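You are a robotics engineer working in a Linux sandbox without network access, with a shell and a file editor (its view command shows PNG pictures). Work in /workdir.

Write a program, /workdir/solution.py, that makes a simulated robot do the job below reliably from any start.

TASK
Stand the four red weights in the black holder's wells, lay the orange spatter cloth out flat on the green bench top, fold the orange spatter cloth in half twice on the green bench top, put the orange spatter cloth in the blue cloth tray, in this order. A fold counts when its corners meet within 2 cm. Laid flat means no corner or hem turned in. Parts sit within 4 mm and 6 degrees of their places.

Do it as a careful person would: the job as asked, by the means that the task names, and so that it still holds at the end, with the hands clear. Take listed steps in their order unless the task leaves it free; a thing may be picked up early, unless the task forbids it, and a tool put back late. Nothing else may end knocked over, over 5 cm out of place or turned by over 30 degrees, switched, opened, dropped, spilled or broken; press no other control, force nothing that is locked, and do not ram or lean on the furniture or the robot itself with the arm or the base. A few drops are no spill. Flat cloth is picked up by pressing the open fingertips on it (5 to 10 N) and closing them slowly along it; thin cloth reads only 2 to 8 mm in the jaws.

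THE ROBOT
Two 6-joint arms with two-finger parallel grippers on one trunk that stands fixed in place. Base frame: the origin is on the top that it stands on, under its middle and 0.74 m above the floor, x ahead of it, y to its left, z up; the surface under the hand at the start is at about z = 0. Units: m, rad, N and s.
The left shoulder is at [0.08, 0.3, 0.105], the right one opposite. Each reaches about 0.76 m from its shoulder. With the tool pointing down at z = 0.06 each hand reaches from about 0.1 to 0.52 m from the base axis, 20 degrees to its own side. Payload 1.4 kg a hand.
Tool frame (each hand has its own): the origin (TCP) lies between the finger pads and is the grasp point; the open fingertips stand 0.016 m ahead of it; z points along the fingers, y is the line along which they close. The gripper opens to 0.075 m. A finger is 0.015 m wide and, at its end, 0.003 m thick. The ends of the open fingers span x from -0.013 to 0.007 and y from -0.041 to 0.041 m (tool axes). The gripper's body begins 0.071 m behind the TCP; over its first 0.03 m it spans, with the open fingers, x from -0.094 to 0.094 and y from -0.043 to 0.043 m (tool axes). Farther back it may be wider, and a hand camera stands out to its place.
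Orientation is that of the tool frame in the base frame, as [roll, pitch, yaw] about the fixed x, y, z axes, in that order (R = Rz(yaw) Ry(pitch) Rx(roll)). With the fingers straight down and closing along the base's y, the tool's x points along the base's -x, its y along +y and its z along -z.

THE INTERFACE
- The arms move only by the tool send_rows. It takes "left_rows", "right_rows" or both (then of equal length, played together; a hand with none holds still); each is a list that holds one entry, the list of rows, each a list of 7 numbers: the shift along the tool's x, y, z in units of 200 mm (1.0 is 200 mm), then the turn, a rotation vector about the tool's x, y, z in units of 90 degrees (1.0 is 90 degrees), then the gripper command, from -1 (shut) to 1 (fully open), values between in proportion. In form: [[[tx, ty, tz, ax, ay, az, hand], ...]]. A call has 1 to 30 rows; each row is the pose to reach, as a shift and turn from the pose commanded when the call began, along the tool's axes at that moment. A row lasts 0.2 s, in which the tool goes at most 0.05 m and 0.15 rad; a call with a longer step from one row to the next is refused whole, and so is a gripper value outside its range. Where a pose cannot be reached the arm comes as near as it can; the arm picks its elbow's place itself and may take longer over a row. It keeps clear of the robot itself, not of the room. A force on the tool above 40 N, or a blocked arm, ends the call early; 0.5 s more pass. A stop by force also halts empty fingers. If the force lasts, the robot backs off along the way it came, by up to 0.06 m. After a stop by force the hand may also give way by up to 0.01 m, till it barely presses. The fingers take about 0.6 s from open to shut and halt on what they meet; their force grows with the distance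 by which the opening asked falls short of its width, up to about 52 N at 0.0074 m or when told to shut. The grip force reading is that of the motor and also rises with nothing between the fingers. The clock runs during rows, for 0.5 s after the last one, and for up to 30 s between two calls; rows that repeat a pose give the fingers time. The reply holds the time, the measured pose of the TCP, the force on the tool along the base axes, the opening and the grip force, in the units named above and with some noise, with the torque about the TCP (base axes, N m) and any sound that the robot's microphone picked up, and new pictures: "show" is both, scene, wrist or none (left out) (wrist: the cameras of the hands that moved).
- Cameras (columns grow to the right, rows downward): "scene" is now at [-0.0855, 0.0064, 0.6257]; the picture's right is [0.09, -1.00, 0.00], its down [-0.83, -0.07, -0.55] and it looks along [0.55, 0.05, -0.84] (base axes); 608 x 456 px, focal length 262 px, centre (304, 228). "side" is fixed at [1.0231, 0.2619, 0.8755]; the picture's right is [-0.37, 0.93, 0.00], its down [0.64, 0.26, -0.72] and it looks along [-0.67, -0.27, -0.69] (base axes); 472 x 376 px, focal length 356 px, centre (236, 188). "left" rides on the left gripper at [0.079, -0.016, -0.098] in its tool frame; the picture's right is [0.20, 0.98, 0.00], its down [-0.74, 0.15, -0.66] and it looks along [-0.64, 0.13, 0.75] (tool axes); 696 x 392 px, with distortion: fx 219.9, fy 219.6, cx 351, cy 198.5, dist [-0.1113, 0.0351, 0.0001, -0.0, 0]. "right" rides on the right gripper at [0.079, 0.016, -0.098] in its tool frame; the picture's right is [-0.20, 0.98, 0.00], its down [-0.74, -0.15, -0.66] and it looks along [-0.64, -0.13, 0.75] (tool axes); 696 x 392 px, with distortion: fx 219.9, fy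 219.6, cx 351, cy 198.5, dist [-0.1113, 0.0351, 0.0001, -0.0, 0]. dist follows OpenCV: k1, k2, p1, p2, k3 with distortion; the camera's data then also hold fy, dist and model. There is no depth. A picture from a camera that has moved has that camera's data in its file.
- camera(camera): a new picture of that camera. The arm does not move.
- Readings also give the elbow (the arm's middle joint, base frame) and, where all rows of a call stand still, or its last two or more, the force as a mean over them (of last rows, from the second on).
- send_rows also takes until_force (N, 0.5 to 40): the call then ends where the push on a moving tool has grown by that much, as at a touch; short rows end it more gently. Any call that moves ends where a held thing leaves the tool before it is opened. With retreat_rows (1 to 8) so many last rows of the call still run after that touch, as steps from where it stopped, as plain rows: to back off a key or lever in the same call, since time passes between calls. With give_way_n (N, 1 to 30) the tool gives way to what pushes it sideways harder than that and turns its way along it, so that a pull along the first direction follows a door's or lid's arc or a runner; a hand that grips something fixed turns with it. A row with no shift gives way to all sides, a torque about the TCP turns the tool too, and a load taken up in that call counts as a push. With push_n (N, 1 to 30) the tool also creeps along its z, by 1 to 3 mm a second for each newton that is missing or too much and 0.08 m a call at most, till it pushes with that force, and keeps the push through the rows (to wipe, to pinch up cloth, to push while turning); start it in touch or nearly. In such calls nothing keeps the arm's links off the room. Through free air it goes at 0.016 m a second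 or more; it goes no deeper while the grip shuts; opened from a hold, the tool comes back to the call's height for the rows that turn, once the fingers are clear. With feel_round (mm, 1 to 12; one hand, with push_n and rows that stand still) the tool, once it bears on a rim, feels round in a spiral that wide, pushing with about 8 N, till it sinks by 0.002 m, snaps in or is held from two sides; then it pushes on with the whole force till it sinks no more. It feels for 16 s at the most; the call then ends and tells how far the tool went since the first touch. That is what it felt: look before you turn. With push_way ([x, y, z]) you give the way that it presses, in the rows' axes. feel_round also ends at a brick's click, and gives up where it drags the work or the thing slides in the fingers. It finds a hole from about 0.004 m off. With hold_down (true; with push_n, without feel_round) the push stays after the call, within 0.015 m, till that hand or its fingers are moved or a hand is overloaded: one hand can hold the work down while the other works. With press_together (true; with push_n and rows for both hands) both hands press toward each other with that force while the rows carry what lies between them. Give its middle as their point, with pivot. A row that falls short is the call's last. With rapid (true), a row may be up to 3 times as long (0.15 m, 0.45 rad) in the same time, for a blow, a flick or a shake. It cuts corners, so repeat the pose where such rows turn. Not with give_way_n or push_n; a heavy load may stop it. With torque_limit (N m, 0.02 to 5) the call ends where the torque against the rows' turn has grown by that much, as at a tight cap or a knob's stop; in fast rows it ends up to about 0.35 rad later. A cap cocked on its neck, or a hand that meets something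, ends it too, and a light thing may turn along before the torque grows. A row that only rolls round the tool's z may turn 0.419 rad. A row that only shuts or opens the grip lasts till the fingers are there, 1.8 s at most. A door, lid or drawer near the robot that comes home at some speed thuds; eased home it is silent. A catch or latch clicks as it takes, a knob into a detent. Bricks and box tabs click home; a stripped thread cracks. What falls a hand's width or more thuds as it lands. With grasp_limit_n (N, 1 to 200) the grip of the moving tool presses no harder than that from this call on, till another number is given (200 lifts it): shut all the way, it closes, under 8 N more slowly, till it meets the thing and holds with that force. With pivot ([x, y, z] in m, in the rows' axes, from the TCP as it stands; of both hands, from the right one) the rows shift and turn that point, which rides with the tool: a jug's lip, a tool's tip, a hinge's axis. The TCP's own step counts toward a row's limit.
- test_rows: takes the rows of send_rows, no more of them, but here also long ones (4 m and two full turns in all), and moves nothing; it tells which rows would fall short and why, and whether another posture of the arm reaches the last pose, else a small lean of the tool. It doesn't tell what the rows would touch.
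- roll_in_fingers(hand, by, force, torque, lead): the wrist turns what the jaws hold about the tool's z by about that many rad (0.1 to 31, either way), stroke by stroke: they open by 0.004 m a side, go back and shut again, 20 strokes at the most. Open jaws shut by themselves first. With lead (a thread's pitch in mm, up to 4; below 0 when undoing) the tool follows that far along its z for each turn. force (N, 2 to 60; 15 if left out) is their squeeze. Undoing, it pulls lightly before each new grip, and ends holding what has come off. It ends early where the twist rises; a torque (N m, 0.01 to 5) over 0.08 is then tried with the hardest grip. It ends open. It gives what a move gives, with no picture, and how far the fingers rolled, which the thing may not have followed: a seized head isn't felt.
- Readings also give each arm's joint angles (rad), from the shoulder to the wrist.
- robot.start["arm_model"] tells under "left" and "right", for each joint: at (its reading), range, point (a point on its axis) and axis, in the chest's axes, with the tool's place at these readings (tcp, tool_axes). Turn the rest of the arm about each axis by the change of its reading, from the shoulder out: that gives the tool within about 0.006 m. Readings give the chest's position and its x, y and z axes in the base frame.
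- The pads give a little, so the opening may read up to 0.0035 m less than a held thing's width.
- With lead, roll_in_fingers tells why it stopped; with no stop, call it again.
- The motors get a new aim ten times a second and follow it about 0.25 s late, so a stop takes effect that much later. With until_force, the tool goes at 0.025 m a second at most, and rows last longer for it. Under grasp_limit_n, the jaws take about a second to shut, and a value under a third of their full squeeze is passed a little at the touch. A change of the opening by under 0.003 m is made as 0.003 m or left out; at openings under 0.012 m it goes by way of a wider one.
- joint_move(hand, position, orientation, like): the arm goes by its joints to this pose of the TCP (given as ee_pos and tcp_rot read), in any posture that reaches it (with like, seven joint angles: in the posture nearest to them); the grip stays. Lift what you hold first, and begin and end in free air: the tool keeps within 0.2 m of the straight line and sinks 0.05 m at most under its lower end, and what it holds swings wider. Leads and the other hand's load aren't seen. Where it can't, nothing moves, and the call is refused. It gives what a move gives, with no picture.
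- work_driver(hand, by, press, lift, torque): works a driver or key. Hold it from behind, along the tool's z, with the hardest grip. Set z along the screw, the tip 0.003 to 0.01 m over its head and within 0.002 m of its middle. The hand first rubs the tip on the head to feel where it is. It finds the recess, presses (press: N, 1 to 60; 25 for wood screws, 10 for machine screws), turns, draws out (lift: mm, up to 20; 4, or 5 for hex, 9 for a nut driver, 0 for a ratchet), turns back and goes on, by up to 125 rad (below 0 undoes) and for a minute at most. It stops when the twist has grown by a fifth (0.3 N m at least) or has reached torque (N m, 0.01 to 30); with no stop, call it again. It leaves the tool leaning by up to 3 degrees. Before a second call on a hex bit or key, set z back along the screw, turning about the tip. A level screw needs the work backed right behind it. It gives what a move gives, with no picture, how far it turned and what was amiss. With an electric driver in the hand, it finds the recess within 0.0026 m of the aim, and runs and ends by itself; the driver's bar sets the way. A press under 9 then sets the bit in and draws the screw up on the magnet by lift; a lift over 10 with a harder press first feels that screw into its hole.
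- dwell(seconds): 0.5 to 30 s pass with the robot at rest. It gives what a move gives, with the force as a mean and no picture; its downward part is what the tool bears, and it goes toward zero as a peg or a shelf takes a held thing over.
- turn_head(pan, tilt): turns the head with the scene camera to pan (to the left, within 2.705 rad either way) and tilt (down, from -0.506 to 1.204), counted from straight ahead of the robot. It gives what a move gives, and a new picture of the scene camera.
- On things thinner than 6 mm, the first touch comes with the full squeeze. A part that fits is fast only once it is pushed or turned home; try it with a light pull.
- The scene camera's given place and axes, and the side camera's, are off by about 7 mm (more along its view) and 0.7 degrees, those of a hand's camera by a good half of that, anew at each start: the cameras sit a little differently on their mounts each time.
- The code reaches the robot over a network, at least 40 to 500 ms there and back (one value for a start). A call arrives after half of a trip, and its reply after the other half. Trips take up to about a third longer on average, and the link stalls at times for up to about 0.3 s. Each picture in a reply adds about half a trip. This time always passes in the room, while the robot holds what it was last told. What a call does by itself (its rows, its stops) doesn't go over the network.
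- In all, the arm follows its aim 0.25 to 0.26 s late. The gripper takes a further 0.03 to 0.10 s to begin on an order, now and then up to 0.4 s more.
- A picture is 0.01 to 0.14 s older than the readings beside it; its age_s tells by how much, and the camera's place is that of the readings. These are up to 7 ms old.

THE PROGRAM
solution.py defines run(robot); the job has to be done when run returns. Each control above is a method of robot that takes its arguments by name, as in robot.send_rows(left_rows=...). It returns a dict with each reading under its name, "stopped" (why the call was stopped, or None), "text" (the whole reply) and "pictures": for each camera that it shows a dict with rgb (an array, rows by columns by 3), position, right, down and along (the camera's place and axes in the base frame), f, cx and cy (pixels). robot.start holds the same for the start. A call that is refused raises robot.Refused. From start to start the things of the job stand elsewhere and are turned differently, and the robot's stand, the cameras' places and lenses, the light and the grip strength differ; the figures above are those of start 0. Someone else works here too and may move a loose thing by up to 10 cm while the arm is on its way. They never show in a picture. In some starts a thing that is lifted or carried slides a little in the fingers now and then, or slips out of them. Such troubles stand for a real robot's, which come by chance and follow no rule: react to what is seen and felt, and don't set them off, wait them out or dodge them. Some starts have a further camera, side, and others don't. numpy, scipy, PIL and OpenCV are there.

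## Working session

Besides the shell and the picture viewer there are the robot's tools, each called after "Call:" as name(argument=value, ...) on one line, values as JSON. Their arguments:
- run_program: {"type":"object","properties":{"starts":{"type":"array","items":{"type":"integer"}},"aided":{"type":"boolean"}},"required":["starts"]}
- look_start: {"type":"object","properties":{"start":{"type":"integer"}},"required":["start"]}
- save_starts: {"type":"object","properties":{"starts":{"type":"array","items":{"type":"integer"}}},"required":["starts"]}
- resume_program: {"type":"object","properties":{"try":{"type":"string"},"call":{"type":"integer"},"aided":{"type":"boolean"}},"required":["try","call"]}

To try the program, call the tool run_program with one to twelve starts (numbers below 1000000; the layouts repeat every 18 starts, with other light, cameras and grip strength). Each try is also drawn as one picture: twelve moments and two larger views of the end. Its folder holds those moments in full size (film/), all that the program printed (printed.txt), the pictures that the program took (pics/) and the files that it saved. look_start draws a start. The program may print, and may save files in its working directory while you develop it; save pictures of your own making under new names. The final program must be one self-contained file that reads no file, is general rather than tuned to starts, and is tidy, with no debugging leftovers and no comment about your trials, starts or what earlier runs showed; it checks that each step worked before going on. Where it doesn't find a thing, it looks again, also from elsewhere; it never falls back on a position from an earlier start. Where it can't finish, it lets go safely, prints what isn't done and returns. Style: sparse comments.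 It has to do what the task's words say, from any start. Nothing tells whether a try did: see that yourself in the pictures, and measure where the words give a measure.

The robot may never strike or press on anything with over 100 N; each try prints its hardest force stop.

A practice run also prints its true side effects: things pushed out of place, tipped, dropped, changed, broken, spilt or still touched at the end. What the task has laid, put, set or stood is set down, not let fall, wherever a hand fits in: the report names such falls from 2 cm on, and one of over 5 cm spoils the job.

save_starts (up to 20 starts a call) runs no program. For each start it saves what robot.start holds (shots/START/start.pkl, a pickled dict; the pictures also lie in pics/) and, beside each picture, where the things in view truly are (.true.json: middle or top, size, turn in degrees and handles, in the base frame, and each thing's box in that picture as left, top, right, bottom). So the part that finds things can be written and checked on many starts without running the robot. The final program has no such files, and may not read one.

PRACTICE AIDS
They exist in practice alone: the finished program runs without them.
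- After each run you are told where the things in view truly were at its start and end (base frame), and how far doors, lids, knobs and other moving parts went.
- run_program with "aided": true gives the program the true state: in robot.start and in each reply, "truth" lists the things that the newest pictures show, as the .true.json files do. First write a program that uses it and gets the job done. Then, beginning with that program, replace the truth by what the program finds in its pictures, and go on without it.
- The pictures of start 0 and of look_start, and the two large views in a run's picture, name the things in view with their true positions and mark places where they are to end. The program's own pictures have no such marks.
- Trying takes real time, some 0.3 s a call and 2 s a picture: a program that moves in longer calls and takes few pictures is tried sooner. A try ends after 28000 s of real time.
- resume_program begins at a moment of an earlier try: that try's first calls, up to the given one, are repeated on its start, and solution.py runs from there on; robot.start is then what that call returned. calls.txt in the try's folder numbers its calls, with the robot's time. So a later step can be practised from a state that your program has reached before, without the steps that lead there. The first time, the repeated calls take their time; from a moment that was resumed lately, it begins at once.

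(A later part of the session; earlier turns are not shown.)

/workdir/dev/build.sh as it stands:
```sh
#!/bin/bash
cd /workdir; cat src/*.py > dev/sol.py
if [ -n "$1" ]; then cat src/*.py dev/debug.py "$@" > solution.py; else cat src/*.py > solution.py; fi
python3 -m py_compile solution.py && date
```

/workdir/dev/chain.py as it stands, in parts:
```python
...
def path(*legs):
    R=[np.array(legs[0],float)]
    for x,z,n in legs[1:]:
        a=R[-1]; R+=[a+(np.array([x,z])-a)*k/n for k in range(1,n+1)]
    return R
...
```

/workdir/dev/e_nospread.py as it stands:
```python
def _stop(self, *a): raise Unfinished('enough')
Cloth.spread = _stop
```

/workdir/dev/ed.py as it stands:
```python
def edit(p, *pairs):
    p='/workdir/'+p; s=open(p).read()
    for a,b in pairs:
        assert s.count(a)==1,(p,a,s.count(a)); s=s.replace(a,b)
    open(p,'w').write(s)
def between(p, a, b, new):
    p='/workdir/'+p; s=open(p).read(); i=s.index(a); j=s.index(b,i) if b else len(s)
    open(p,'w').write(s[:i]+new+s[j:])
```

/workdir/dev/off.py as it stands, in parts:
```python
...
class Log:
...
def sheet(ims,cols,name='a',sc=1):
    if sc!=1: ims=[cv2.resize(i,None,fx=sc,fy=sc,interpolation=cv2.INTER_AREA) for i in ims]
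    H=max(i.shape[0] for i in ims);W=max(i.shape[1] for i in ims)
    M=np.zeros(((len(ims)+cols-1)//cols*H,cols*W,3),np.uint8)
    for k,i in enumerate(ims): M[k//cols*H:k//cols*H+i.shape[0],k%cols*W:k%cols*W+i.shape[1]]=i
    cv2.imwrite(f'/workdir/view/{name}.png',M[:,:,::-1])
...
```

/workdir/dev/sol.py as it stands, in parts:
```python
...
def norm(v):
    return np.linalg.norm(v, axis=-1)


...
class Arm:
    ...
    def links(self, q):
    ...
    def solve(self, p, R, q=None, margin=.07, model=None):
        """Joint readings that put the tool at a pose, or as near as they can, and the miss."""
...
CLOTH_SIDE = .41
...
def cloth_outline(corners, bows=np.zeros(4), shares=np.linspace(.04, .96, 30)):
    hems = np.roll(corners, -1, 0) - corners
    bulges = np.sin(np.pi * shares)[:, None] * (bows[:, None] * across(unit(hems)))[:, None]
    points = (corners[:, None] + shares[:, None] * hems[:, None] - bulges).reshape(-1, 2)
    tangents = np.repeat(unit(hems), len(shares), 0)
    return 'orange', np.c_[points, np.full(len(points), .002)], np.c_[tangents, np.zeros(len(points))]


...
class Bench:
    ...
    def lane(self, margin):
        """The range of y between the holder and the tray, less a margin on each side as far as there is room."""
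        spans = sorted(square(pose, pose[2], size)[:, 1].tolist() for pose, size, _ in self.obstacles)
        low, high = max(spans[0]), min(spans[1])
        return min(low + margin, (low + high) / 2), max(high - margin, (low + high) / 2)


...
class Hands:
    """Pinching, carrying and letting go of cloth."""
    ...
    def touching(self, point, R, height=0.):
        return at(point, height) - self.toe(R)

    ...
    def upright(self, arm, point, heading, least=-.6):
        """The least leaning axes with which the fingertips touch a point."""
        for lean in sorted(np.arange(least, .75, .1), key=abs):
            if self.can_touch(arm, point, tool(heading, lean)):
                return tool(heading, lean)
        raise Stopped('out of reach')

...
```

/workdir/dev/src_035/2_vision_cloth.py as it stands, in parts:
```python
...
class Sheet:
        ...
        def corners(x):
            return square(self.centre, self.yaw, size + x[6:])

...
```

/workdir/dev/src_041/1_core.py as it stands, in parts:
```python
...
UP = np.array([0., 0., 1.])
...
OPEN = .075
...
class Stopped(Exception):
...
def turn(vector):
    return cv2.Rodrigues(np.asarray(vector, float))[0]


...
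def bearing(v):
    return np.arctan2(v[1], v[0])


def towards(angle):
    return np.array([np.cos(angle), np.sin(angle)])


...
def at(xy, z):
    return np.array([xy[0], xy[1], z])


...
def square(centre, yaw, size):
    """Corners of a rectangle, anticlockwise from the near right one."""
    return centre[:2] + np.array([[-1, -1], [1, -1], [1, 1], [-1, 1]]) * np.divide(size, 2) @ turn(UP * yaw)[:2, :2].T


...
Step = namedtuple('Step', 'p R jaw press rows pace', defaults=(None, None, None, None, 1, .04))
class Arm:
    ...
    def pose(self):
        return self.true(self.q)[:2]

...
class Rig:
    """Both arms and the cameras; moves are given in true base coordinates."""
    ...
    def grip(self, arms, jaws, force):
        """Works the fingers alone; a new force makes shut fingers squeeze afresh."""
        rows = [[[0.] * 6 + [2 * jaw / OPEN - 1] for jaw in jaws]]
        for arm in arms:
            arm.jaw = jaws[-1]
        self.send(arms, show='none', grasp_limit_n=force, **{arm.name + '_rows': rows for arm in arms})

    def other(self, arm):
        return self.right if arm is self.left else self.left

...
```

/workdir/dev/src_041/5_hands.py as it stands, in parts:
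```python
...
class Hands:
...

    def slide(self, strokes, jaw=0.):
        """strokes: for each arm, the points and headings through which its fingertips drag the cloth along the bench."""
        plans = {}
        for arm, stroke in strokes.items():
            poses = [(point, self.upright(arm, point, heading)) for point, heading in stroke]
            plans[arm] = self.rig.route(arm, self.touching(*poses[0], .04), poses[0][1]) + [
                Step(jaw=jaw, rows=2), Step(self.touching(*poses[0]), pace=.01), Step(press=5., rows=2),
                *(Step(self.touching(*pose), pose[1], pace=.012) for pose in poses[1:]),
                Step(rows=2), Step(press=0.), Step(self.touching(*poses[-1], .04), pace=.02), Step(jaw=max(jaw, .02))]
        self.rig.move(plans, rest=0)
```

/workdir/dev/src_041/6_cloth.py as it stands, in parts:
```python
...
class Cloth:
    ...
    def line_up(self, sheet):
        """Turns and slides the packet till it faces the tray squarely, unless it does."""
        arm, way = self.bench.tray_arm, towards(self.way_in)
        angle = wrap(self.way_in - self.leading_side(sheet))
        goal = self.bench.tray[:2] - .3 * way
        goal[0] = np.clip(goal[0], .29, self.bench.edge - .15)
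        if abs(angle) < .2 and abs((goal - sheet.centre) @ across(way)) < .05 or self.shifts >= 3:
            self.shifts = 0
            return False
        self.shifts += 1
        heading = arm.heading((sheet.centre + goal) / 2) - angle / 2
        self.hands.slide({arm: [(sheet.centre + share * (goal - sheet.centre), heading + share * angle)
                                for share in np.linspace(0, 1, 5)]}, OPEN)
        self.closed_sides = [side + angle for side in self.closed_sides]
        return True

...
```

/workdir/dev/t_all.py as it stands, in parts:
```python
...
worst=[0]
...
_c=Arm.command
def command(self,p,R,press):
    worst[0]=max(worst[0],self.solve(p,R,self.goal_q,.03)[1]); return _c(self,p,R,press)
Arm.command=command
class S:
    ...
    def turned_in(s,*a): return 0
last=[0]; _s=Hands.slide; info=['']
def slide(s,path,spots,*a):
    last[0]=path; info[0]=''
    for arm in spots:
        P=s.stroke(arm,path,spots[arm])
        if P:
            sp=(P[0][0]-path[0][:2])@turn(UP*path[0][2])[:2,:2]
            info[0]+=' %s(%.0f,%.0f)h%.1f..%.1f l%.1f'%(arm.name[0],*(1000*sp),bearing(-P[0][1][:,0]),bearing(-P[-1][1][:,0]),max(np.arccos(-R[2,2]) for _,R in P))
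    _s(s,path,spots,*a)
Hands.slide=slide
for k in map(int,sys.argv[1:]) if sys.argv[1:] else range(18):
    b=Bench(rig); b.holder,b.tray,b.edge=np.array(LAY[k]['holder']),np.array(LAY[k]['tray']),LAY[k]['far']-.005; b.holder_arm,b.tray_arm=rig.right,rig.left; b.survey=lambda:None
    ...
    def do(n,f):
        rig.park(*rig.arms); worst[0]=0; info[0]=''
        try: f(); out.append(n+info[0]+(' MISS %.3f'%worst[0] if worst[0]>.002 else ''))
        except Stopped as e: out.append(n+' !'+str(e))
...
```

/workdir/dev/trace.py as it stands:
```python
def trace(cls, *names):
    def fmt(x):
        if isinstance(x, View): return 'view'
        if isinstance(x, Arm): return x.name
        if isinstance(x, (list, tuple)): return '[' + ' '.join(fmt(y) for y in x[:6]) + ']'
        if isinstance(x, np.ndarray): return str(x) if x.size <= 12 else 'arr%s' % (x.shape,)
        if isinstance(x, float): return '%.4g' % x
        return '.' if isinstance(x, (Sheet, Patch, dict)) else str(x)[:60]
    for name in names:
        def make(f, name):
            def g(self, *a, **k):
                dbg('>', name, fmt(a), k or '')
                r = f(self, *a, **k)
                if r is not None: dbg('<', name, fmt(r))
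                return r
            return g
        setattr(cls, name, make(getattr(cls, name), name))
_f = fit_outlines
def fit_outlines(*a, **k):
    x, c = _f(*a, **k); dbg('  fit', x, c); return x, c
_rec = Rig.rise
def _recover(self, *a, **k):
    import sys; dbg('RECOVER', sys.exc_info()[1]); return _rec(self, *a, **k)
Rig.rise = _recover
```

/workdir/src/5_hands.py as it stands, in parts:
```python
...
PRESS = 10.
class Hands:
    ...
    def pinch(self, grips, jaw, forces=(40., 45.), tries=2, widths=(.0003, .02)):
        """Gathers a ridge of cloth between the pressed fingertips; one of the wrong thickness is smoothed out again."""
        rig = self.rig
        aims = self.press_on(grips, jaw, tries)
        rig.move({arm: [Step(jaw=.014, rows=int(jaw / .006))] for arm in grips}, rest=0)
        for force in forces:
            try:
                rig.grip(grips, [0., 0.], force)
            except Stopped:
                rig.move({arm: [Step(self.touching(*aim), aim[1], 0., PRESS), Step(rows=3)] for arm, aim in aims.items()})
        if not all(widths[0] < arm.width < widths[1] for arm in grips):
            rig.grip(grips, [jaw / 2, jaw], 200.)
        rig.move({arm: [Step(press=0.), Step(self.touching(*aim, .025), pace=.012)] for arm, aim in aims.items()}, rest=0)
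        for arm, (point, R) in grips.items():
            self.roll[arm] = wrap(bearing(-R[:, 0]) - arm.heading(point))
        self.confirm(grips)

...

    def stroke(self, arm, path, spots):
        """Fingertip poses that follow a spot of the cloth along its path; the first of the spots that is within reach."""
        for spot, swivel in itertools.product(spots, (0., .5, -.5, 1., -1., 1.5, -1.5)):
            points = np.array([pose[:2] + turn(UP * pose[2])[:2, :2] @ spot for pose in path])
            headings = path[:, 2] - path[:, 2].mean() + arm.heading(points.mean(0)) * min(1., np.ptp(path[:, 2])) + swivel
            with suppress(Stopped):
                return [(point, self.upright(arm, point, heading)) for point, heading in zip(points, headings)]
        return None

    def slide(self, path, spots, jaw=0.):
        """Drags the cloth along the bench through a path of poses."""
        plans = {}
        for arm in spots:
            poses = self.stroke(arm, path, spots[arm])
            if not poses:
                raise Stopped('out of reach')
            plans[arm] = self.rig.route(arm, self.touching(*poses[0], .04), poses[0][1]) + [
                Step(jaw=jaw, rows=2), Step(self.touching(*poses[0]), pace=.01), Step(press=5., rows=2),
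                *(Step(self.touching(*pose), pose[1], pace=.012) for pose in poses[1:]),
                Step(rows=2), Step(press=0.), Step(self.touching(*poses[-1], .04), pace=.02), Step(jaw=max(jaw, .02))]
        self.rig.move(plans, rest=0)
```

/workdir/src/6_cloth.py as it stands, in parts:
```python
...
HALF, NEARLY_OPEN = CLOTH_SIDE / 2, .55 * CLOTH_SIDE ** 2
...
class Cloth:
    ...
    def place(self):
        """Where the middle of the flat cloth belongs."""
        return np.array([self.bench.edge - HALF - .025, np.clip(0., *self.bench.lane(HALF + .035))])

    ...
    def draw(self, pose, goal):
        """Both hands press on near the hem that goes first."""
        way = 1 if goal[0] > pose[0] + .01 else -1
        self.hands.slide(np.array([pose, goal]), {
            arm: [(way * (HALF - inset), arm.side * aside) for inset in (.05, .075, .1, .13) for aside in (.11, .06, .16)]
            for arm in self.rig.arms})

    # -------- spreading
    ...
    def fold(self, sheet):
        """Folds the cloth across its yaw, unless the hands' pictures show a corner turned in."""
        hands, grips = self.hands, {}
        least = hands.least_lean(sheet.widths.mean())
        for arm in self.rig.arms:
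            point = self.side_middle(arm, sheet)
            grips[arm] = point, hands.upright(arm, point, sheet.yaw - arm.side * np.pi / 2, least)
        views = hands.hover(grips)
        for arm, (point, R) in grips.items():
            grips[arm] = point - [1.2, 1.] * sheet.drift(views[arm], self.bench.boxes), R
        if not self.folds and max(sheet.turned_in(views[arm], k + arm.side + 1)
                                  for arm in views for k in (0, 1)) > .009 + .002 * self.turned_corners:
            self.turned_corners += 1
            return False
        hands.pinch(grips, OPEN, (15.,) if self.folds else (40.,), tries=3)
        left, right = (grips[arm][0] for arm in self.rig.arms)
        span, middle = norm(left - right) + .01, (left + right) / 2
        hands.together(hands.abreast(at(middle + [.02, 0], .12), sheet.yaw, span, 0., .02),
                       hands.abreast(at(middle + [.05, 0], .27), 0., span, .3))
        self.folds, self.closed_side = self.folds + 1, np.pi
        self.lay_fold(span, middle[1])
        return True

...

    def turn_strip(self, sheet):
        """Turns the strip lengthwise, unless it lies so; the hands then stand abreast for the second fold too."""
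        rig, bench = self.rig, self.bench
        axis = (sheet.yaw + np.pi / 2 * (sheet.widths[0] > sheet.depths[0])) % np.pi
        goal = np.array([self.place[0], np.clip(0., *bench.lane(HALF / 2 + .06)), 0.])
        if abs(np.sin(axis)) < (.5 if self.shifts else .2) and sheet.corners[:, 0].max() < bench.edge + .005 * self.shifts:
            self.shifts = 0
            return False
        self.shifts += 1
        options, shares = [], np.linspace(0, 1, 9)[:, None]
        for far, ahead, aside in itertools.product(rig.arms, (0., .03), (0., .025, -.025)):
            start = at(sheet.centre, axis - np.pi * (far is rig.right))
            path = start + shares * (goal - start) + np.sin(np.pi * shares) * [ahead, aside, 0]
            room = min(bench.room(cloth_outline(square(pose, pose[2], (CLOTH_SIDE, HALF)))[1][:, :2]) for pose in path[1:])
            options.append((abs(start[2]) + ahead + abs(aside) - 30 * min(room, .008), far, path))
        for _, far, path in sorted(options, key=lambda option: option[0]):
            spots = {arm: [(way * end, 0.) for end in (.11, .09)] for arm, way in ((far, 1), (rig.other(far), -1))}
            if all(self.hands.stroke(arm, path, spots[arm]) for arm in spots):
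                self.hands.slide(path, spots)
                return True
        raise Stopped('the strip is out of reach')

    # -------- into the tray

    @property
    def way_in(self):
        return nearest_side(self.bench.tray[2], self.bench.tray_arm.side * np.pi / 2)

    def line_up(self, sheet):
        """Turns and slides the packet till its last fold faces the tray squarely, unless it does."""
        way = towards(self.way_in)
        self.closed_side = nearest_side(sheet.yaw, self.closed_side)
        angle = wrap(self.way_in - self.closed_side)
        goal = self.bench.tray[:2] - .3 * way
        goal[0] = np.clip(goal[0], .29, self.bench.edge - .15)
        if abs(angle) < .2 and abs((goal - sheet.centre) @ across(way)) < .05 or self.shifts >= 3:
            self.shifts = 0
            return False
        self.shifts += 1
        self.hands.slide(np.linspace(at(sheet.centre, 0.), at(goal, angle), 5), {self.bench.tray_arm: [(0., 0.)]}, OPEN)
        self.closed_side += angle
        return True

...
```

```bash
cd /workdir/dev; sed -i 's/> .009 + .002 \* self.turned_corners/> .0125 + .002 * self.turned_corners/' ../src/6_cloth.py; python3 resume.py 040_start140 108 dev/trace.py dev/e_all.py dev/e_nospread.py
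```

```text
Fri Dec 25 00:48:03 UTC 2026
```

Call:
resume_program(try="040_start140", call=108, aided=true)

```text
start 140: the program ran to its end; ended at 391 s after 45 calls; force stops 0; side effects: none; picture: runs/043_start140/film.png
truly, at the start (base frame, m): red cloth weight middle [0.466, -0.497, 0.023], turned 104.0 degrees; red cloth weight middle [0.528, -0.299, 0.023], turned -54.0 degrees; red cloth weight middle [0.432, -0.321, 0.023], turned -13.0 degrees; red cloth weight middle [0.485, -0.419, 0.023], turned -151.0 degrees; orange spatter cloth middle [0.367, -0.03, 0.025], its own corners [[0.417, -0.158, 0.001], [0.452, -0.02, 0.001], [0.21, 0.03, 0.003], [0.397, -0.139, 0.027]], 17% lying open; green bench top top [0.235, -0.05, 0.0], turned 90.0 degrees; cloth tray top [0.33, 0.337, 0.004], turned 67.0 degrees; blue cloth tray middle [0.33, 0.337, 0.015], turned 67.0 degrees
truly, at the end (base frame, m): red cloth weight middle [0.346, -0.447, 0.028], turned 103.0 degrees; red cloth weight middle [0.346, -0.374, 0.028], turned -68.0 degrees; red cloth weight middle [0.272, -0.446, 0.028], turned -44.0 degrees; red cloth weight middle [0.272, -0.373, 0.028], turned -155.0 degrees; orange spatter cloth middle [0.353, -0.006, 0.004], its own corners [[0.551, 0.086, 0.001], [0.543, 0.084, 0.003], [0.165, 0.098, 0.006], [0.17, 0.097, 0.001]], 46% lying open; green bench top top [0.235, -0.05, 0.0], turned 90.0 degrees; cloth tray top [0.33, 0.337, 0.004], turned 67.0 degrees; blue cloth tray middle [0.33, 0.337, 0.015], turned 67.0 degrees
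^^^
  File "solution.py", line 1799, in h
    f(self, *a, **k); return g(self, *a, **k)
                             ~^^^^^^^^^^^^^^^
  File "solution.py", line 1387, in advance
    self.spread(patch)
    ~~~~~~~~~~~^^^^^^^
  File "solution.py", line 1915, in _stop
    def _stop(self, *a): raise Unfinished('enough')
                         ^^^^^^^^^^^^^^^^^^^^^^^^^^
<run_path>.Unfinished: enough
```

```bash
cd /workdir; grep -v "fit " runs/043_start140/dbg.txt | cut -c1-200 | head -120
```

```text
[109 0]    true resumed [[0.153, -0.295, 0.001], [0.566, -0.291, 0.001], [0.574, 0.116, 0.006], [0.164, 0.115, 0.001]]
[110 0]    TRUE [[0.153, -0.295, 0.001], [0.566, -0.291, 0.001], [0.574, 0.116, 0.006], [0.164, 0.115, 0.001]] 0.98 gaps [407 410 410 413 571 588]
[110 0]    SHEET c [ 0.362  -0.0901] yaw -0.01 d [0.4161 0.4145] w [0.4097 0.4092] flaw 0.0056 area 1.001
[110 0] > shift [.] 
[110 0] < shift False
[110 0] > fold [.] 
[112 285]    DRIFT [-0.0127 -0.0073] cloth only [-0.0172 -0.0077] hand [0.3611 0.0933 0.0659]
[112 285]    DRIFT [-0.0069  0.0068] cloth only [-0.0137  0.0071] hand [ 0.3532 -0.2735  0.0639]
[112 285]    TURNED 2 1
[112 285]    TURNED 3 2
[112 285]    TURNED 0 4
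[112 285]    TURNED 1 8
[112 285]    PINCH left [0.3788 0.102 ] head -1.58 z [ 0.  0. -1.] [0.457 0.435 0.196 0.215]
[112 285]    PINCH right [ 0.3639 -0.2816] head 1.56 z [ 0.  0. -1.] [0.211 0.202 0.45  0.444]
[116 293]    PRESSED left miss [0.3 0.3] aim shift [0.7 0.6]
[116 293]    PRESSED right miss [ 1.2 -0.6] aim shift [ 0.6 -1. ]
[117 293]    true pressed [[0.153, -0.295, 0.002], [0.565, -0.292, 0.001], [0.574, 0.116, 0.006], [0.164, 0.115, 0.001]] 0.98
[120 307]    held [('left', 0.0025), ('right', 0.0025)]
[121 307]    true pinched [[0.184, -0.297, 0.001], [0.532, -0.296, 0.001], [0.541, 0.118, 0.005], [0.196, 0.117, 0.001]] 0.84
[122 310]    held [('left', 0.0025), ('right', 0.0025)]
[123 310]    true hanging [[0.408, -0.293, 0.072], [0.426, -0.285, 0.078], [0.429, 0.115, 0.08], [0.421, 0.105, 0.077]] 0.11
[123 310] > lay_fold [0.3939 -0.08983] 
[124 314]    held [('left', 0.0025), ('right', 0.0025)]
[125 320]    held [('left', 0.0025), ('right', 0.0025)]
[126 322] < fold True
[129 329]    TRUE [[0.506, -0.294, 0.001], [0.504, -0.286, 0.003], [0.496, 0.124, 0.007], [0.496, 0.119, 0.001]] 0.51 gaps [  8   8 405 410 413 418]
[129 329]    SHEET c [ 0.3977 -0.0876] yaw 0.02 d [0.2088 0.2097] w [0.4144 0.4182] flaw 0.0072 area 0.508
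[129 329] > turn_strip [.] 
[129 329] > slide [arr(9, 3) .] 
[132 346] REACH right row 7 (row 7: the arm would meet the other arm; short by 0.008 m and 0.035 rad)
[132 346] !! Stopped right hand out of reach, approached as far as the arm can
[132 346] > set_down [] 
[132 346] RECOVER right hand out of reach, approached as far as the arm can
[133 346] STOPPED stopped in row 1 (left hand): the arm was blocked (arm near the other arm); the commanded pose is now the measured one
[133 346] TEXT stops so far: 1
[133 346] !! Stopped stopped in row 1 (left hand): the arm was blocked (arm near the other arm); the commanded pose is now the measured one
[134 348] REACH left  row 6 (row 6: the arm would meet the other arm; short by 0.017 m and 0.0 rad)
[134 348] TEXT stops so far: 1
[134 348] !! Stopped left hand out of reach, approached as far as the arm can
[135 351] TEXT stops so far: 1
[136 356] TEXT stops so far: 1
[136 356] SHORT right goal [ 0.0937 -0.5779  0.14  ] is [ 0.0985 -0.5847  0.1552]
[137 357] TEXT stops so far: 1
[138 358] TEXT stops so far: 1
[139 358]    TRUE [[0.563, 0.08, 0.001], [0.556, 0.079, 0.003], [0.148, 0.098, 0.007], [0.153, 0.098, 0.001]] 0.5 gaps [  7   8 403 408 410 415]
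[139 358]    SHEET c [ 0.3484 -0.0128] yaw -0.04 d [0.408  0.4114] w [0.2038 0.2067] flaw 0.0068 area 0.501
[139 358] > turn_strip [.] 
[139 358] < turn_strip False
[139 358] > fold [.] 
[140 365] TEXT stops so far: 1
[141 366] TEXT stops so far: 1
[141 366]    DRIFT [-0.0099 -0.0073] cloth only [-0.0077 -0.0072] hand [0.3497 0.0772 0.0659]
[141 366]    DRIFT [-0.0058  0.0099] cloth only [-0.0035  0.0097] hand [ 0.3388 -0.0909  0.0644]
[141 366]    PINCH left [0.3631 0.0858] head -1.61 z [-0.0128 -0.2952 -0.9553] [0.2   0.193 0.215 0.21 ]
[141 366]    PINCH right [ 0.3483 -0.102 ] head 1.53 z [ 0.0128  0.2952 -0.9553] [0.282 0.276 0.283 0.28 ]
[142 369] TEXT stops so far: 1
[143 371] TEXT stops so far: 1
[144 373] TEXT stops so far: 1
[145 374] TEXT stops so far: 1
[145 374]    PRESSED left miss [ 0.8 -0.3] aim shift [-0.  -0.2]
[145 374]    PRESSED right miss [ 1.2 -0.8] aim shift [2.3 0.7]
[146 374]    true pressed [[0.563, 0.08, 0.001], [0.556, 0.079, 0.003], [0.148, 0.098, 0.007], [0.153, 0.098, 0.001]] 0.5
[147 379] STOPPED stopped in row 12 (left hand): the held thing left the tool; the commanded pose is now the measured one
[147 379] TEXT stops so far: 1
[147 379] !! Stopped stopped in row 12 (left hand): the held thing left the tool; the commanded pose is now the measured one
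[147 379] > set_down [] 
[147 379] RECOVER stopped in row 12 (left hand): the held thing left the tool; the commanded pose is now the measured one
[148 382] TEXT stops so far: 1
[149 388] TEXT stops so far: 1
[150 389] TEXT stops so far: 1
[151 390] TEXT stops so far: 1
[152 391] TEXT stops so far: 1
[153 391]    TRUE [[0.551, 0.086, 0.001], [0.543, 0.084, 0.003], [0.165, 0.098, 0.006], [0.17, 0.097, 0.001]] 0.46 gaps [  7   8 373 378 381 386]
[153 391]    SHEET c [ 0.3525 -0.0125] yaw -0.03 d [0.3787 0.3818] w [0.2102 0.21  ] flaw 0.0093 area 0.463
[153 391] Traceback (most recent call last):
  File "solution.py", line 1756, in g
    f(robot)
    ~^^^^^^^
  File "solution.py", line 1913, in _resumed_run
    cloth.put_away(); print('Done.')
    ~~~~~~~~~~~~~~^^
  File "solution.py", line 1350, in put_away
    self.advance(patch, sheet)
    ~~~~~~~~~~~~^^^^^^^^^^^^^^
  File "solution.py", line 1799, in h
    f(self, *a, **k); return g(self, *a, **k)
                             ~^^^^^^^^^^^^^^^
  File "solution.py", line 1387, in advance
    self.spread(patch)
    ~~~~~~~~~~~^^^^^^^
  File "solution.py", line 1915, in _stop
    def _stop(self, *a): raise Unfinished('enough')
                         ^^^^^^^^^^^^^^^^^^^^^^^^^^
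<run_path>.Unfinished: enough

[153 391] real 303
```

```bash
cd /workdir/dev; cat > t_gap.py <<'E'
from off import *
def caps(a,q):
    P,_,p,R=a.links(q)
    segs=[(P[1],P[2]),(P[2],P[3]),(P[3],P[4]),(P[4],p-.086*R[:,2]),(p-.086*R[:,2]-.06*R[:,0],p-.086*R[:,2]+.06*R[:,0])]
    return [np.linspace(a,b,12) for a,b in segs]
def gap(rig,ql,qr):
    A,B=caps(rig.left,ql),caps(rig.right,qr)
    D=np.array([[norm(a[:,None]-b).min() for b in B] for a in A]); i,j=np.unravel_index(D.argmin(),D.shape)
    return D.min(),(int(i),int(j))
if __name__=='__main__':
  for d in sorted(glob.glob('/workdir/runs/04*')):
    if not os.path.exists(d+'/log.pkl'): continue
    L=Log(d)
    for e in L.log:
        r=e['reply']; k=[v for k,v in r.items() if 'out of reach' in k and 'other arm' in str(v)]
        if k or 'other arm' in str(r.get('stopped')):
            print(d[-12:],e['n'],'%.3f %s'%gap(L.rig,e['arms']['left']['q'],e['arms']['right']['q']),np.round(r['left_ee_pos'],2),np.round(r['right_ee_pos'],2),str(k or r['stopped'])[-50:])
E
python3 t_gap.py | head -50
```

```text
040_start128 235 0.111 (4, 4) [0.47 0.22 0.11] [0.37 0.06 0.11] t the other arm; short by 0.014 m and 0.017 rad)']
040_start128 236 0.111 (4, 4) [0.47 0.22 0.11] [0.37 0.06 0.11] t the other arm; short by 0.013 m and 0.017 rad)']
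040_start128 237 0.111 (4, 4) [0.47 0.22 0.11] [0.37 0.06 0.11] t the other arm; short by 0.014 m and 0.017 rad)']
040_start128 238 0.111 (4, 4) [0.47 0.22 0.11] [0.37 0.06 0.11] t the other arm; short by 0.008 m and 0.035 rad)']
040_start128 246 0.100 (4, 4) [0.48 0.22 0.1 ] [0.39 0.08 0.09] eet the other arm; short by 0.008 m and 0.0 rad)']
040_start128 247 0.100 (4, 4) [0.48 0.22 0.1 ] [0.39 0.08 0.09] t the other arm; short by 0.015 m and 0.017 rad)']
040_start128 248 0.101 (4, 4) [0.48 0.22 0.1 ] [0.39 0.08 0.09] t the other arm; short by 0.008 m and 0.017 rad)']
040_start128 249 0.101 (4, 4) [0.48 0.22 0.1 ] [0.39 0.08 0.09] t the other arm; short by 0.008 m and 0.035 rad)']
040_start128 256 0.104 (1, 2) [0.47 0.21 0.11] [0.38 0.06 0.13] t the other arm; short by 0.019 m and 0.035 rad)']
040_start129 209 0.096 (2, 4) [0.25 0.26 0.1 ] [0.34 0.13 0.13] t the other arm; short by 0.015 m and 0.035 rad)']
040_start129 214 0.086 (2, 3) [0.25 0.26 0.1 ] [0.34 0.12 0.13] et the other arm; short by 0.02 m and 0.035 rad)']
040_start129 215 0.086 (2, 3) [0.25 0.26 0.1 ] [0.34 0.12 0.13] t the other arm; short by 0.014 m and 0.017 rad)']
040_start129 216 0.086 (2, 3) [0.25 0.26 0.1 ] [0.34 0.12 0.13] t the other arm; short by 0.015 m and 0.017 rad)']
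040_start129 221 0.096 (2, 3) [0.25 0.26 0.1 ] [0.34 0.13 0.13] t the other arm; short by 0.023 m and 0.052 rad)']
040_start129 222 0.096 (2, 3) [0.25 0.26 0.1 ] [0.34 0.12 0.13] et the other arm; short by 0.01 m and 0.035 rad)']
040_start129 223 0.096 (2, 3) [0.25 0.26 0.1 ] [0.34 0.12 0.13] et the other arm; short by 0.01 m and 0.035 rad)']
040_start129 224 0.108 (2, 3) [0.25 0.26 0.1 ] [0.34 0.1  0.1 ] meet the other arm; short by 0.01 m and 0.0 rad)']
040_start129 225 0.109 (2, 3) [0.25 0.26 0.1 ] [0.34 0.11 0.11] t the other arm; short by 0.008 m and 0.035 rad)']
040_start129 226 0.109 (2, 3) [0.25 0.26 0.1 ] [0.34 0.11 0.11] t the other arm; short by 0.007 m and 0.017 rad)']
040_start129 228 0.112 (2, 4) [0.25 0.26 0.1 ] [0.34 0.11 0.12] eet the other arm; short by 0.006 m and 0.0 rad)']
040_start137 102 0.059 (4, 4) [0.23 0.21 0.1 ] [0.28 0.12 0.13] t the other arm; short by 0.038 m and 0.122 rad)']
040_start137 103 0.058 (4, 4) [0.23 0.21 0.1 ] [0.28 0.12 0.13] t the other arm; short by 0.013 m and 0.017 rad)']
040_start137 104 0.058 (4, 4) [0.23 0.21 0.1 ] [0.28 0.12 0.13] t the other arm; short by 0.014 m and 0.017 rad)']
040_start137 105 0.058 (4, 4) [0.23 0.21 0.1 ] [0.28 0.12 0.13] t the other arm; short by 0.007 m and 0.017 rad)']
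040_start140 164 0.094 (4, 4) [0.47 0.18 0.11] [0.37 0.03 0.08] t the other arm; short by 0.021 m and 0.035 rad)']
040_start140 165 0.093 (4, 4) [0.47 0.18 0.11] [0.37 0.03 0.08] t the other arm; short by 0.013 m and 0.017 rad)']
040_start140 166 0.093 (4, 4) [0.47 0.18 0.11] [0.37 0.03 0.08] t the other arm; short by 0.006 m and 0.017 rad)']
040_start140 167 0.093 (4, 4) [0.47 0.18 0.11] [0.37 0.03 0.08] t the other arm; short by 0.005 m and 0.017 rad)']
040_start140 232 0.086 (2, 3) [0.24 0.16 0.1 ] [0.35 0.05 0.12] t the other arm; short by 0.005 m and 0.017 rad)']
040_start140 233 0.086 (2, 3) [0.24 0.16 0.1 ] [0.35 0.05 0.12] et the other arm; short by 0.01 m and 0.017 rad)']
040_start140 234 0.086 (2, 3) [0.24 0.16 0.1 ] [0.35 0.05 0.12] t the other arm; short by 0.013 m and 0.017 rad)']
043_start140 132 0.084 (2, 1) [ 0.25 -0.02  0.02] [ 0.46 -0.02  0.02] t the other arm; short by 0.008 m and 0.035 rad)']
043_start140 133 0.086 (2, 1) [ 0.24 -0.01  0.02] [ 0.46 -0.02  0.02] r arm); the commanded pose is now the measured one
043_start140 134 0.073 (2, 1) [ 0.26 -0.02  0.05] [ 0.49 -0.02  0.05] eet the other arm; short by 0.017 m and 0.0 rad)']
```

```bash
cd /workdir/dev; cat > t_gap2.py <<'E'
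from t_gap import *
L=Log('/workdir/runs/032_start4'); rig=L.rig; H=Hands(rig)
for a in rig.arms: a.error[:]=0
for y in (-.09,0,.08):
  for x in (.365,.315):
    out=[]
    for endf,endn,lean,hn in ((.11,.11,0,0),(.11,.11,.3,0),(.11,.11,.5,0),(.11,.13,.3,0),(.11,.13,.5,0),(.13,.13,.3,0),(.11,.11,.4,-.5),(.11,.11,.4,.5),(.11,.15,.3,0)):
        far,near=rig.left,rig.right
        pf,pn=np.array([x+endf,y]),np.array([x-endn,y])
        try:
            Rf=H.upright(far,pf,-1.3); Rn=H.upright(near,pn,hn,lean)
            g=min(gap(rig,far.solve(H.touching(pf,Rf,h),Rf)[0],near.solve(H.touching(pn,Rn,h),Rn)[0]) for h in (0,.04))
            out.append('%.3f %s'%g)
        except Stopped: out.append('   x        ')
    print(x,y,' '.join(out))
E
python3 t_gap2.py
```

```text
0.365 -0.09 0.122 (1, 2) 0.145 (1, 2) 0.169 (1, 2) 0.158 (1, 2) 0.182 (1, 2) 0.163 (1, 2) 0.147 (1, 2) 0.164 (1, 2) 0.170 (1, 2)
0.315 -0.09 0.114 (1, 2) 0.140 (1, 2) 0.167 (1, 2) 0.154 (1, 2) 0.182 (1, 2) 0.171 (1, 2) 0.145 (1, 2) 0.160 (1, 2) 0.168 (1, 2)
0.365 0 0.081 (1, 2) 0.099 (1, 2) 0.119 (1, 2) 0.109 (1, 2) 0.131 (1, 2) 0.124 (1, 2) 0.099 (1, 2) 0.117 (1, 2) 0.120 (1, 2)
0.315 0 0.090 (1, 2) 0.112 (1, 2) 0.136 (1, 2) 0.123 (1, 2)    x         0.123 (1, 2) 0.116 (1, 2) 0.129 (1, 2)    x        
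0.365 0.08 0.046 (1, 2) 0.058 (1, 2) 0.075 (0, 2) 0.067 (0, 2) 0.084 (0, 2) 0.078 (0, 2) 0.058 (0, 2) 0.075 (1, 2) 0.076 (0, 2)
0.315 0.08 0.061 (1, 2) 0.084 (1, 2) 0.092 (0, 2) 0.087 (0, 2) 0.100 (0, 2) 0.083 (0, 2) 0.079 (0, 2) 0.095 (0, 2) 0.092 (0, 2)
```

```bash
cd /workdir/dev; cat > /tmp/p.py <<'E'
from ed import *
H='src/5_hands.py'; C='src/6_cloth.py'
edit(H,("""        rig.move({arm: [Step(jaw=.014, rows=int(jaw / .006))] for arm in grips}, rest=0)
        for force in forces:
            try:
                rig.grip(grips, [0., 0.], force)
            except Stopped:
                rig.move({arm: [Step(self.touching(*aim), aim[1], 0., PRESS), Step(rows=3)] for arm, aim in aims.items()})
""","""        for jaws, force in [(np.arange(.016, jaw - .003, .007)[::-1], 200.)] + [([0., 0.], force) for force in forces]:
            try:
                rig.grip(grips, jaws, force)
            except Stopped:
                rig.move({arm: [Step(self.touching(*aim), aim[1], press=PRESS), Step(rows=3)] for arm, aim in aims.items()})
"""),
("""    def stroke(self, arm, path, spots):""","""    def stroke(self, arm, path, spots, least_lean=-.6):"""),
("self.upright(arm, point, heading)) for point, heading in zip(points, headings)]","self.upright(arm, point, heading, least_lean)) for point, heading in zip(points, headings)]"),
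("""    def slide(self, path, spots, jaw=0.):
        \"\"\"Drags the cloth along the bench through a path of poses.\"\"\"
        plans = {}
        for arm in spots:
            poses = self.stroke(arm, path, spots[arm])
            if not poses:
                raise Stopped('out of reach')
""","""    def slide(self, strokes, jaw=0.):
        \"\"\"Drags the cloth along the bench under the fingertips.\"\"\"
        if not all(strokes.values()):
            raise Stopped('out of reach')
        plans = {}
        for arm, poses in strokes.items():
"""))
edit('src/1_core.py',("[0.] * 6 + [2 * jaw / OPEN - 1] for jaw","[0.] * 6 + [float(2 * jaw / OPEN - 1)] for jaw"))
edit(C,("""        self.hands.slide(np.array([pose, goal]), {
            arm: [(way * (HALF - inset), arm.side * aside) for inset in (.05, .075, .1, .13) for aside in (.11, .06, .16)]
            for arm in self.rig.arms})
""","""        spots = np.array([(way * (HALF - inset), aside) for inset in (.05, .075, .1, .13) for aside in (.11, .06, .16)])
        self.hands.slide({arm: self.hands.stroke(arm, np.array([pose, goal]), spots * [1, arm.side]) for arm in self.rig.arms})
"""),
("""        self.hands.slide(np.linspace(at(sheet.centre, 0.), at(goal, angle), 5), {self.bench.tray_arm: [(0., 0.)]}, OPEN)
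""","""        path = np.linspace(at(sheet.centre, 0.), at(goal, angle), 5)
        self.hands.slide({arm: self.hands.stroke(arm, path, [(0., 0.)])}, OPEN)
"""),
("""        way = towards(self.way_in)
        self.closed_side =""","""        arm, way = self.bench.tray_arm, towards(self.way_in)
        self.closed_side ="""))
between(C,"    def turn_strip(","    # -------- into the tray",'''    def turn_strip(self, sheet):
        """Turns the strip lengthwise, unless it lies so; the hands then stand abreast for the second fold too."""
        rig, hands, bench = self.rig, self.hands, self.bench
        axis = (sheet.yaw + np.pi / 2 * (sheet.widths[0] > sheet.depths[0])) % np.pi
        if np.sin(axis) < .2 + .1 * self.shifts and sheet.corners[:, 0].max() < bench.edge + .005 * self.shifts:
            self.shifts = 0
            return False
        self.shifts += 1
        options, shares = [], np.linspace(0, 1, 9)[:, None]
        for far, ahead, aside in itertools.product(rig.arms, (0., .03), (0., .025, -.025)):
            start = at(sheet.centre, axis - np.pi * (far is rig.right))
            goal = np.array([self.place[0], np.clip(-.05 * far.side, *bench.lane(HALF / 2 + .035)), 0.])
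            path = start + shares * (goal - start) + np.sin(np.pi * shares) * [ahead, aside, 0]
            room = min(bench.room(cloth_outline(square(pose, pose[2], (CLOTH_SIDE, HALF)))[1][:, :2]) for pose in path[1:])
            options.append((abs(start[2]) + ahead + abs(aside) - 30 * min(room, .008) + 30 * goal[1] * far.side, far, path))
        for _, far, path in sorted(options, key=lambda option: option[0]):
            strokes = {far: hands.stroke(far, path, [(.12, 0.), (.1, 0.), (.08, 0.)]),
                       rig.other(far): hands.stroke(rig.other(far), path, [(-.13, 0.), (-.11, 0.), (-.09, 0.)], .4)}
            if all(strokes.values()):
                break
        hands.slide(strokes)
        return True

''')
edit('dev/t_all.py',("from off import *","from t_gap import *"),
("""    worst[0]=max(worst[0],self.solve(p,R,self.goal_q,.03)[1]); return _c(self,p,R,press)
""","""    worst[0]=max(worst[0],self.solve(p,R,self.goal_q,.03)[1]); r=_c(self,p,R,press); Q[self.name].append(self.goal_q); return r
Q={'left':[],'right':[]}; G=[(1,0)]
_m=Rig.move
def move(s,plans,*a,**k):
    for v in Q.values(): v.clear()
    _m(s,plans,*a,**k)
    if len(plans)==2: G[0]=min([G[0]]+[gap(rig,a,b) for a,b in zip(Q['left'],Q['right'])])
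Rig.move=move
"""),
("worst[0]=0; info[0]=''\n        try: f(); out.append(n+info[0]+","worst[0]=0; info[0]=''; G[0]=(1,0)\n        try: f(); out.append(n+info[0]+(' gap %.3f%s'%G[0] if G[0][0]<.135 else '')+"))
between('dev/t_all.py',"last=[0]; _s","for k in map",'''last=[0]; _s=Hands.stroke; info=['']
def stroke(s,arm,path,spots,*a):
    last[0]=path; P=_s(s,arm,path,spots,*a)
    if P:
        sp=(P[0][0]-path[0][:2])@turn(UP*path[0][2])[:2,:2]
        info[0]+=' %s(%.0f,%.0f)h%.1f..%.1f l%.1f'%(arm.name[0],*(1000*sp),bearing(-P[0][1][:,0]),bearing(-P[-1][1][:,0]),max(np.arccos(-R[2,2]) for _,R in P))
    else: info[0]+=' x'
    return P
Hands.stroke=stroke
''')
E
PYTHONPATH=. python3 /tmp/p.py && ./build.sh; python3 t_all.py 0 1 2 3 4 5 6 7 8 > /tmp/a.txt & python3 t_all.py 9 10 11 12 13 14 15 16 17 > /tmp/b.txt; wait; cat /tmp/a.txt /tmp/b.txt | sed 's/h-0.0..-0.0 l0.0//g'
```

```text
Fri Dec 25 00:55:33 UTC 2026
0 | back l(-155,110) r(-155,-110) | F1 | turn l(120,0)h0.2..-1.4 l0.5 r(-130,-0)h1.4..-0.1 l0.4 | room 0.027 | F2 gap 0.101(4, 4) | line l(0,0)h-0.0..-1.6 l0.3 | stow 2s
1 | back l(-155,110) r(-155,-110) | F1 | turn r(120,-0)h-0.3..1.3 l0.5 l(-130,0)h-1.5..0.1 l0.4 | room 0.003 | F2 gap 0.101(4, 4) | line l(0,0)h0.1..-1.5 l0.0 | stow 2s
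2 | back l(-155,110) r(-155,-110) | F1 | turn r(120,-0)h-0.2..1.3 l0.5 l(-130,0)h-1.4..0.1 l0.4 | room 0.027 | F2 gap 0.101(4, 4) | line l(0,0)h0.2..-1.3 l0.0 | stow 2s
3 | back l(-155,110) r(-155,-110) | F1 | turn l(120,0)h0.2..-1.4 l0.3 r(-130,-0)h2.1..0.5 l0.4 | room 0.043 | F2 gap 0.101(4, 4) | line l(0,0)h-0.0..-1.4 l0.1 | stow 2s
4 | back l(-155,110) r(-155,-110) | F1 | turn l(120,0)h0.2..-1.4 l0.5 r(-130,-0)h0.9..-0.7 l0.4 | room 0.011 | F2 gap 0.101(4, 4) | line l(0,0)h-0.1..-1.2 l0.3 | stow 2s
5 | back l(-155,110) r(-155,-110) | F1 | turn l(120,0)h0.2..-1.4 l0.5 r(-130,-0)h1.4..-0.2 l0.4 | room 0.011 | F2 gap 0.101(4, 4) | line l(0,0)h0.2..-1.7 l0.3 | stow 2s
6 | back l(-130,110)h-0.0..-0.0 l0.2 r(-155,-110) | F1 | turn r(120,-0)h-0.0..1.5 l0.7 l(-130,0)h-1.1..0.5 l0.4 | room -0.008 | F2 gap 0.101(4, 4) | line l(0,0)h0.3..-1.0 l0.0 | stow 3s
7 | back l(-155,110) r(-155,-110) | F1 | turn l(120,0)h0.3..-1.3 l0.5 r(-130,-0)h1.0..-0.6 l0.4 | room 0.013 | F2 gap 0.101(4, 4) | line l(0,0)h0.1..-1.6 l0.3 | stow 2s
8 | back l(-155,110) r(-155,-110) | F1 | turn r(120,-0)h-0.2..1.3 l0.5 l(-130,0)h-1.4..0.1 l0.4 | room 0.013 | F2 gap 0.101(4, 4) | line l(0,0)h0.5..-1.6 l0.0 | stow 2s
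9 | back l(-155,110) r(-155,-110) | F1 | turn r(120,-0)h-0.2..1.3 l0.5 l(-130,0)h-1.4..0.1 l0.4 | room 0.027 | F2 gap 0.101(4, 4) | line l(0,0)h0.2..-1.4 l0.0 | stow 2s
10 | back l(-155,110) r(-155,-110) | F1 | turn r(120,-0)h-0.2..1.3 l0.5 l(-130,0)h-1.4..0.1 l0.4 | room 0.027 | F2 gap 0.101(4, 4) | line l(0,0)h0.4..-1.4 l0.0 | stow 2s
11 | back l(-155,160) r(-155,-60) | F1 | turn l(120,0)h0.1..-1.5 l0.3 r(-110,-0)h0.9..-0.7 l0.4 gap 0.130(1, 2) | room -0.015 | F2 gap 0.101(4, 4) | line l(0,0)h-0.1..-1.6 l0.1 | stow 2s
12 | back l(-155,110) r(-155,-110) | F1 | turn l(120,0)h0.2..-1.3 l0.5 r(-110,-0)h1.0..-0.6 l0.4 gap 0.135(1, 2) | room 0.011 | F2 gap 0.101(4, 4) | line l(0,0)h-0.1..-1.2 l0.3 | stow 2s
13 | back l(-155,110) r(-155,-110) | F1 | turn r(120,-0)h-0.2..1.3 l0.5 l(-130,0)h-1.4..0.1 l0.4 | room 0.027 | F2 gap 0.101(4, 4) | line l(0,0)h0.2..-1.1 l0.0 | stow 2s
14 | back l(-155,110) r(-155,-110) | F1 | turn l(120,0)h0.2..-1.4 l0.5 r(-130,-0)h0.8..-0.7 l0.4 | room 0.009 | F2 gap 0.101(4, 4) | line l(0,0)h0.2..-1.8 l0.3 | stow 2s
15 | back l(-155,110) r(-155,-110) | F1 | turn r(120,-0)h-0.2..1.3 l0.5 l(-130,0)h-1.4..0.1 l0.4 | room 0.027 | F2 gap 0.101(4, 4) | line l(0,0)h0.3..-1.5 l0.0 | stow 2s
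16 | back l(-155,110) r(-155,-110) | F1 | turn r(120,-0)h-0.2..1.3 l0.5 l(-130,0)h-1.4..0.1 l0.4 | room 0.027 | F2 gap 0.101(4, 4) | line l(0,0)h0.2..-1.3 l0.0 | stow 2s
17 | back l(-155,110) r(-155,-110) | F1 | turn r(120,-0)h-0.3..1.3 l0.5 l(-130,0)h-1.5..0.1 l0.4 | room -0.005 | F2 gap 0.101(4, 4) | line l(0,0)h0.4..-1.7 l0.0 | stow 2s
```

```bash
cd /workdir/dev; python3 resume.py 040_start140 108 dev/trace.py dev/e_all.py dev/e_nospread.py
```

```text
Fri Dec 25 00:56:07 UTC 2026
```

Call:
resume_program(try="040_start140", call=108, aided=true)

```text
start 140: the program ran to its end; ended at 639 s after 167 calls; force stops 0; side effects: none; picture: runs/044_start140/film.png
truly, at the start (base frame, m): red cloth weight middle [0.466, -0.497, 0.023], turned 104.0 degrees; red cloth weight middle [0.528, -0.299, 0.023], turned -54.0 degrees; red cloth weight middle [0.432, -0.321, 0.023], turned -13.0 degrees; red cloth weight middle [0.485, -0.419, 0.023], turned -151.0 degrees; orange spatter cloth middle [0.367, -0.03, 0.025], its own corners [[0.417, -0.158, 0.001], [0.452, -0.02, 0.001], [0.21, 0.03, 0.003], [0.397, -0.139, 0.027]], 17% lying open; green bench top top [0.235, -0.05, 0.0], turned 90.0 degrees; cloth tray top [0.33, 0.337, 0.004], turned 67.0 degrees; blue cloth tray middle [0.33, 0.337, 0.015], turned 67.0 degrees
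truly, at the end (base frame, m): red cloth weight middle [0.346, -0.447, 0.028], turned 103.0 degrees; red cloth weight middle [0.346, -0.374, 0.028], turned -68.0 degrees; red cloth weight middle [0.272, -0.446, 0.028], turned -44.0 degrees; red cloth weight middle [0.272, -0.373, 0.028], turned -155.0 degrees; orange spatter cloth middle [0.357, -0.065, 0.002], its own corners [[0.142, -0.149, 0.001], [0.147, -0.148, 0.003], [0.56, -0.175, 0.006], [0.555, -0.172, 0.001]], 50% lying open; green bench top top [0.235, -0.05, 0.0], turned 90.0 degrees; cloth tray top [0.33, 0.337, 0.004], turned 67.0 degrees; blue cloth tray middle [0.33, 0.337, 0.015], turned 67.0 degrees
n put_away
    self.advance(patch, sheet)
    ~~~~~~~~~~~~^^^^^^^^^^^^^^
  File "solution.py", line 1798, in h
    f(self, *a, **k); return g(self, *a, **k)
    ~^^^^^^^^^^^^^^^
  File "solution.py", line 1878, in _limit
    if _n[0] > LIMIT or _T['t'] > TMAX: raise Unfinished('debug limit')
                                        ^^^^^^^^^^^^^^^^^^^^^^^^^^^^^^^
<run_path>.Unfinished: debug limit
```

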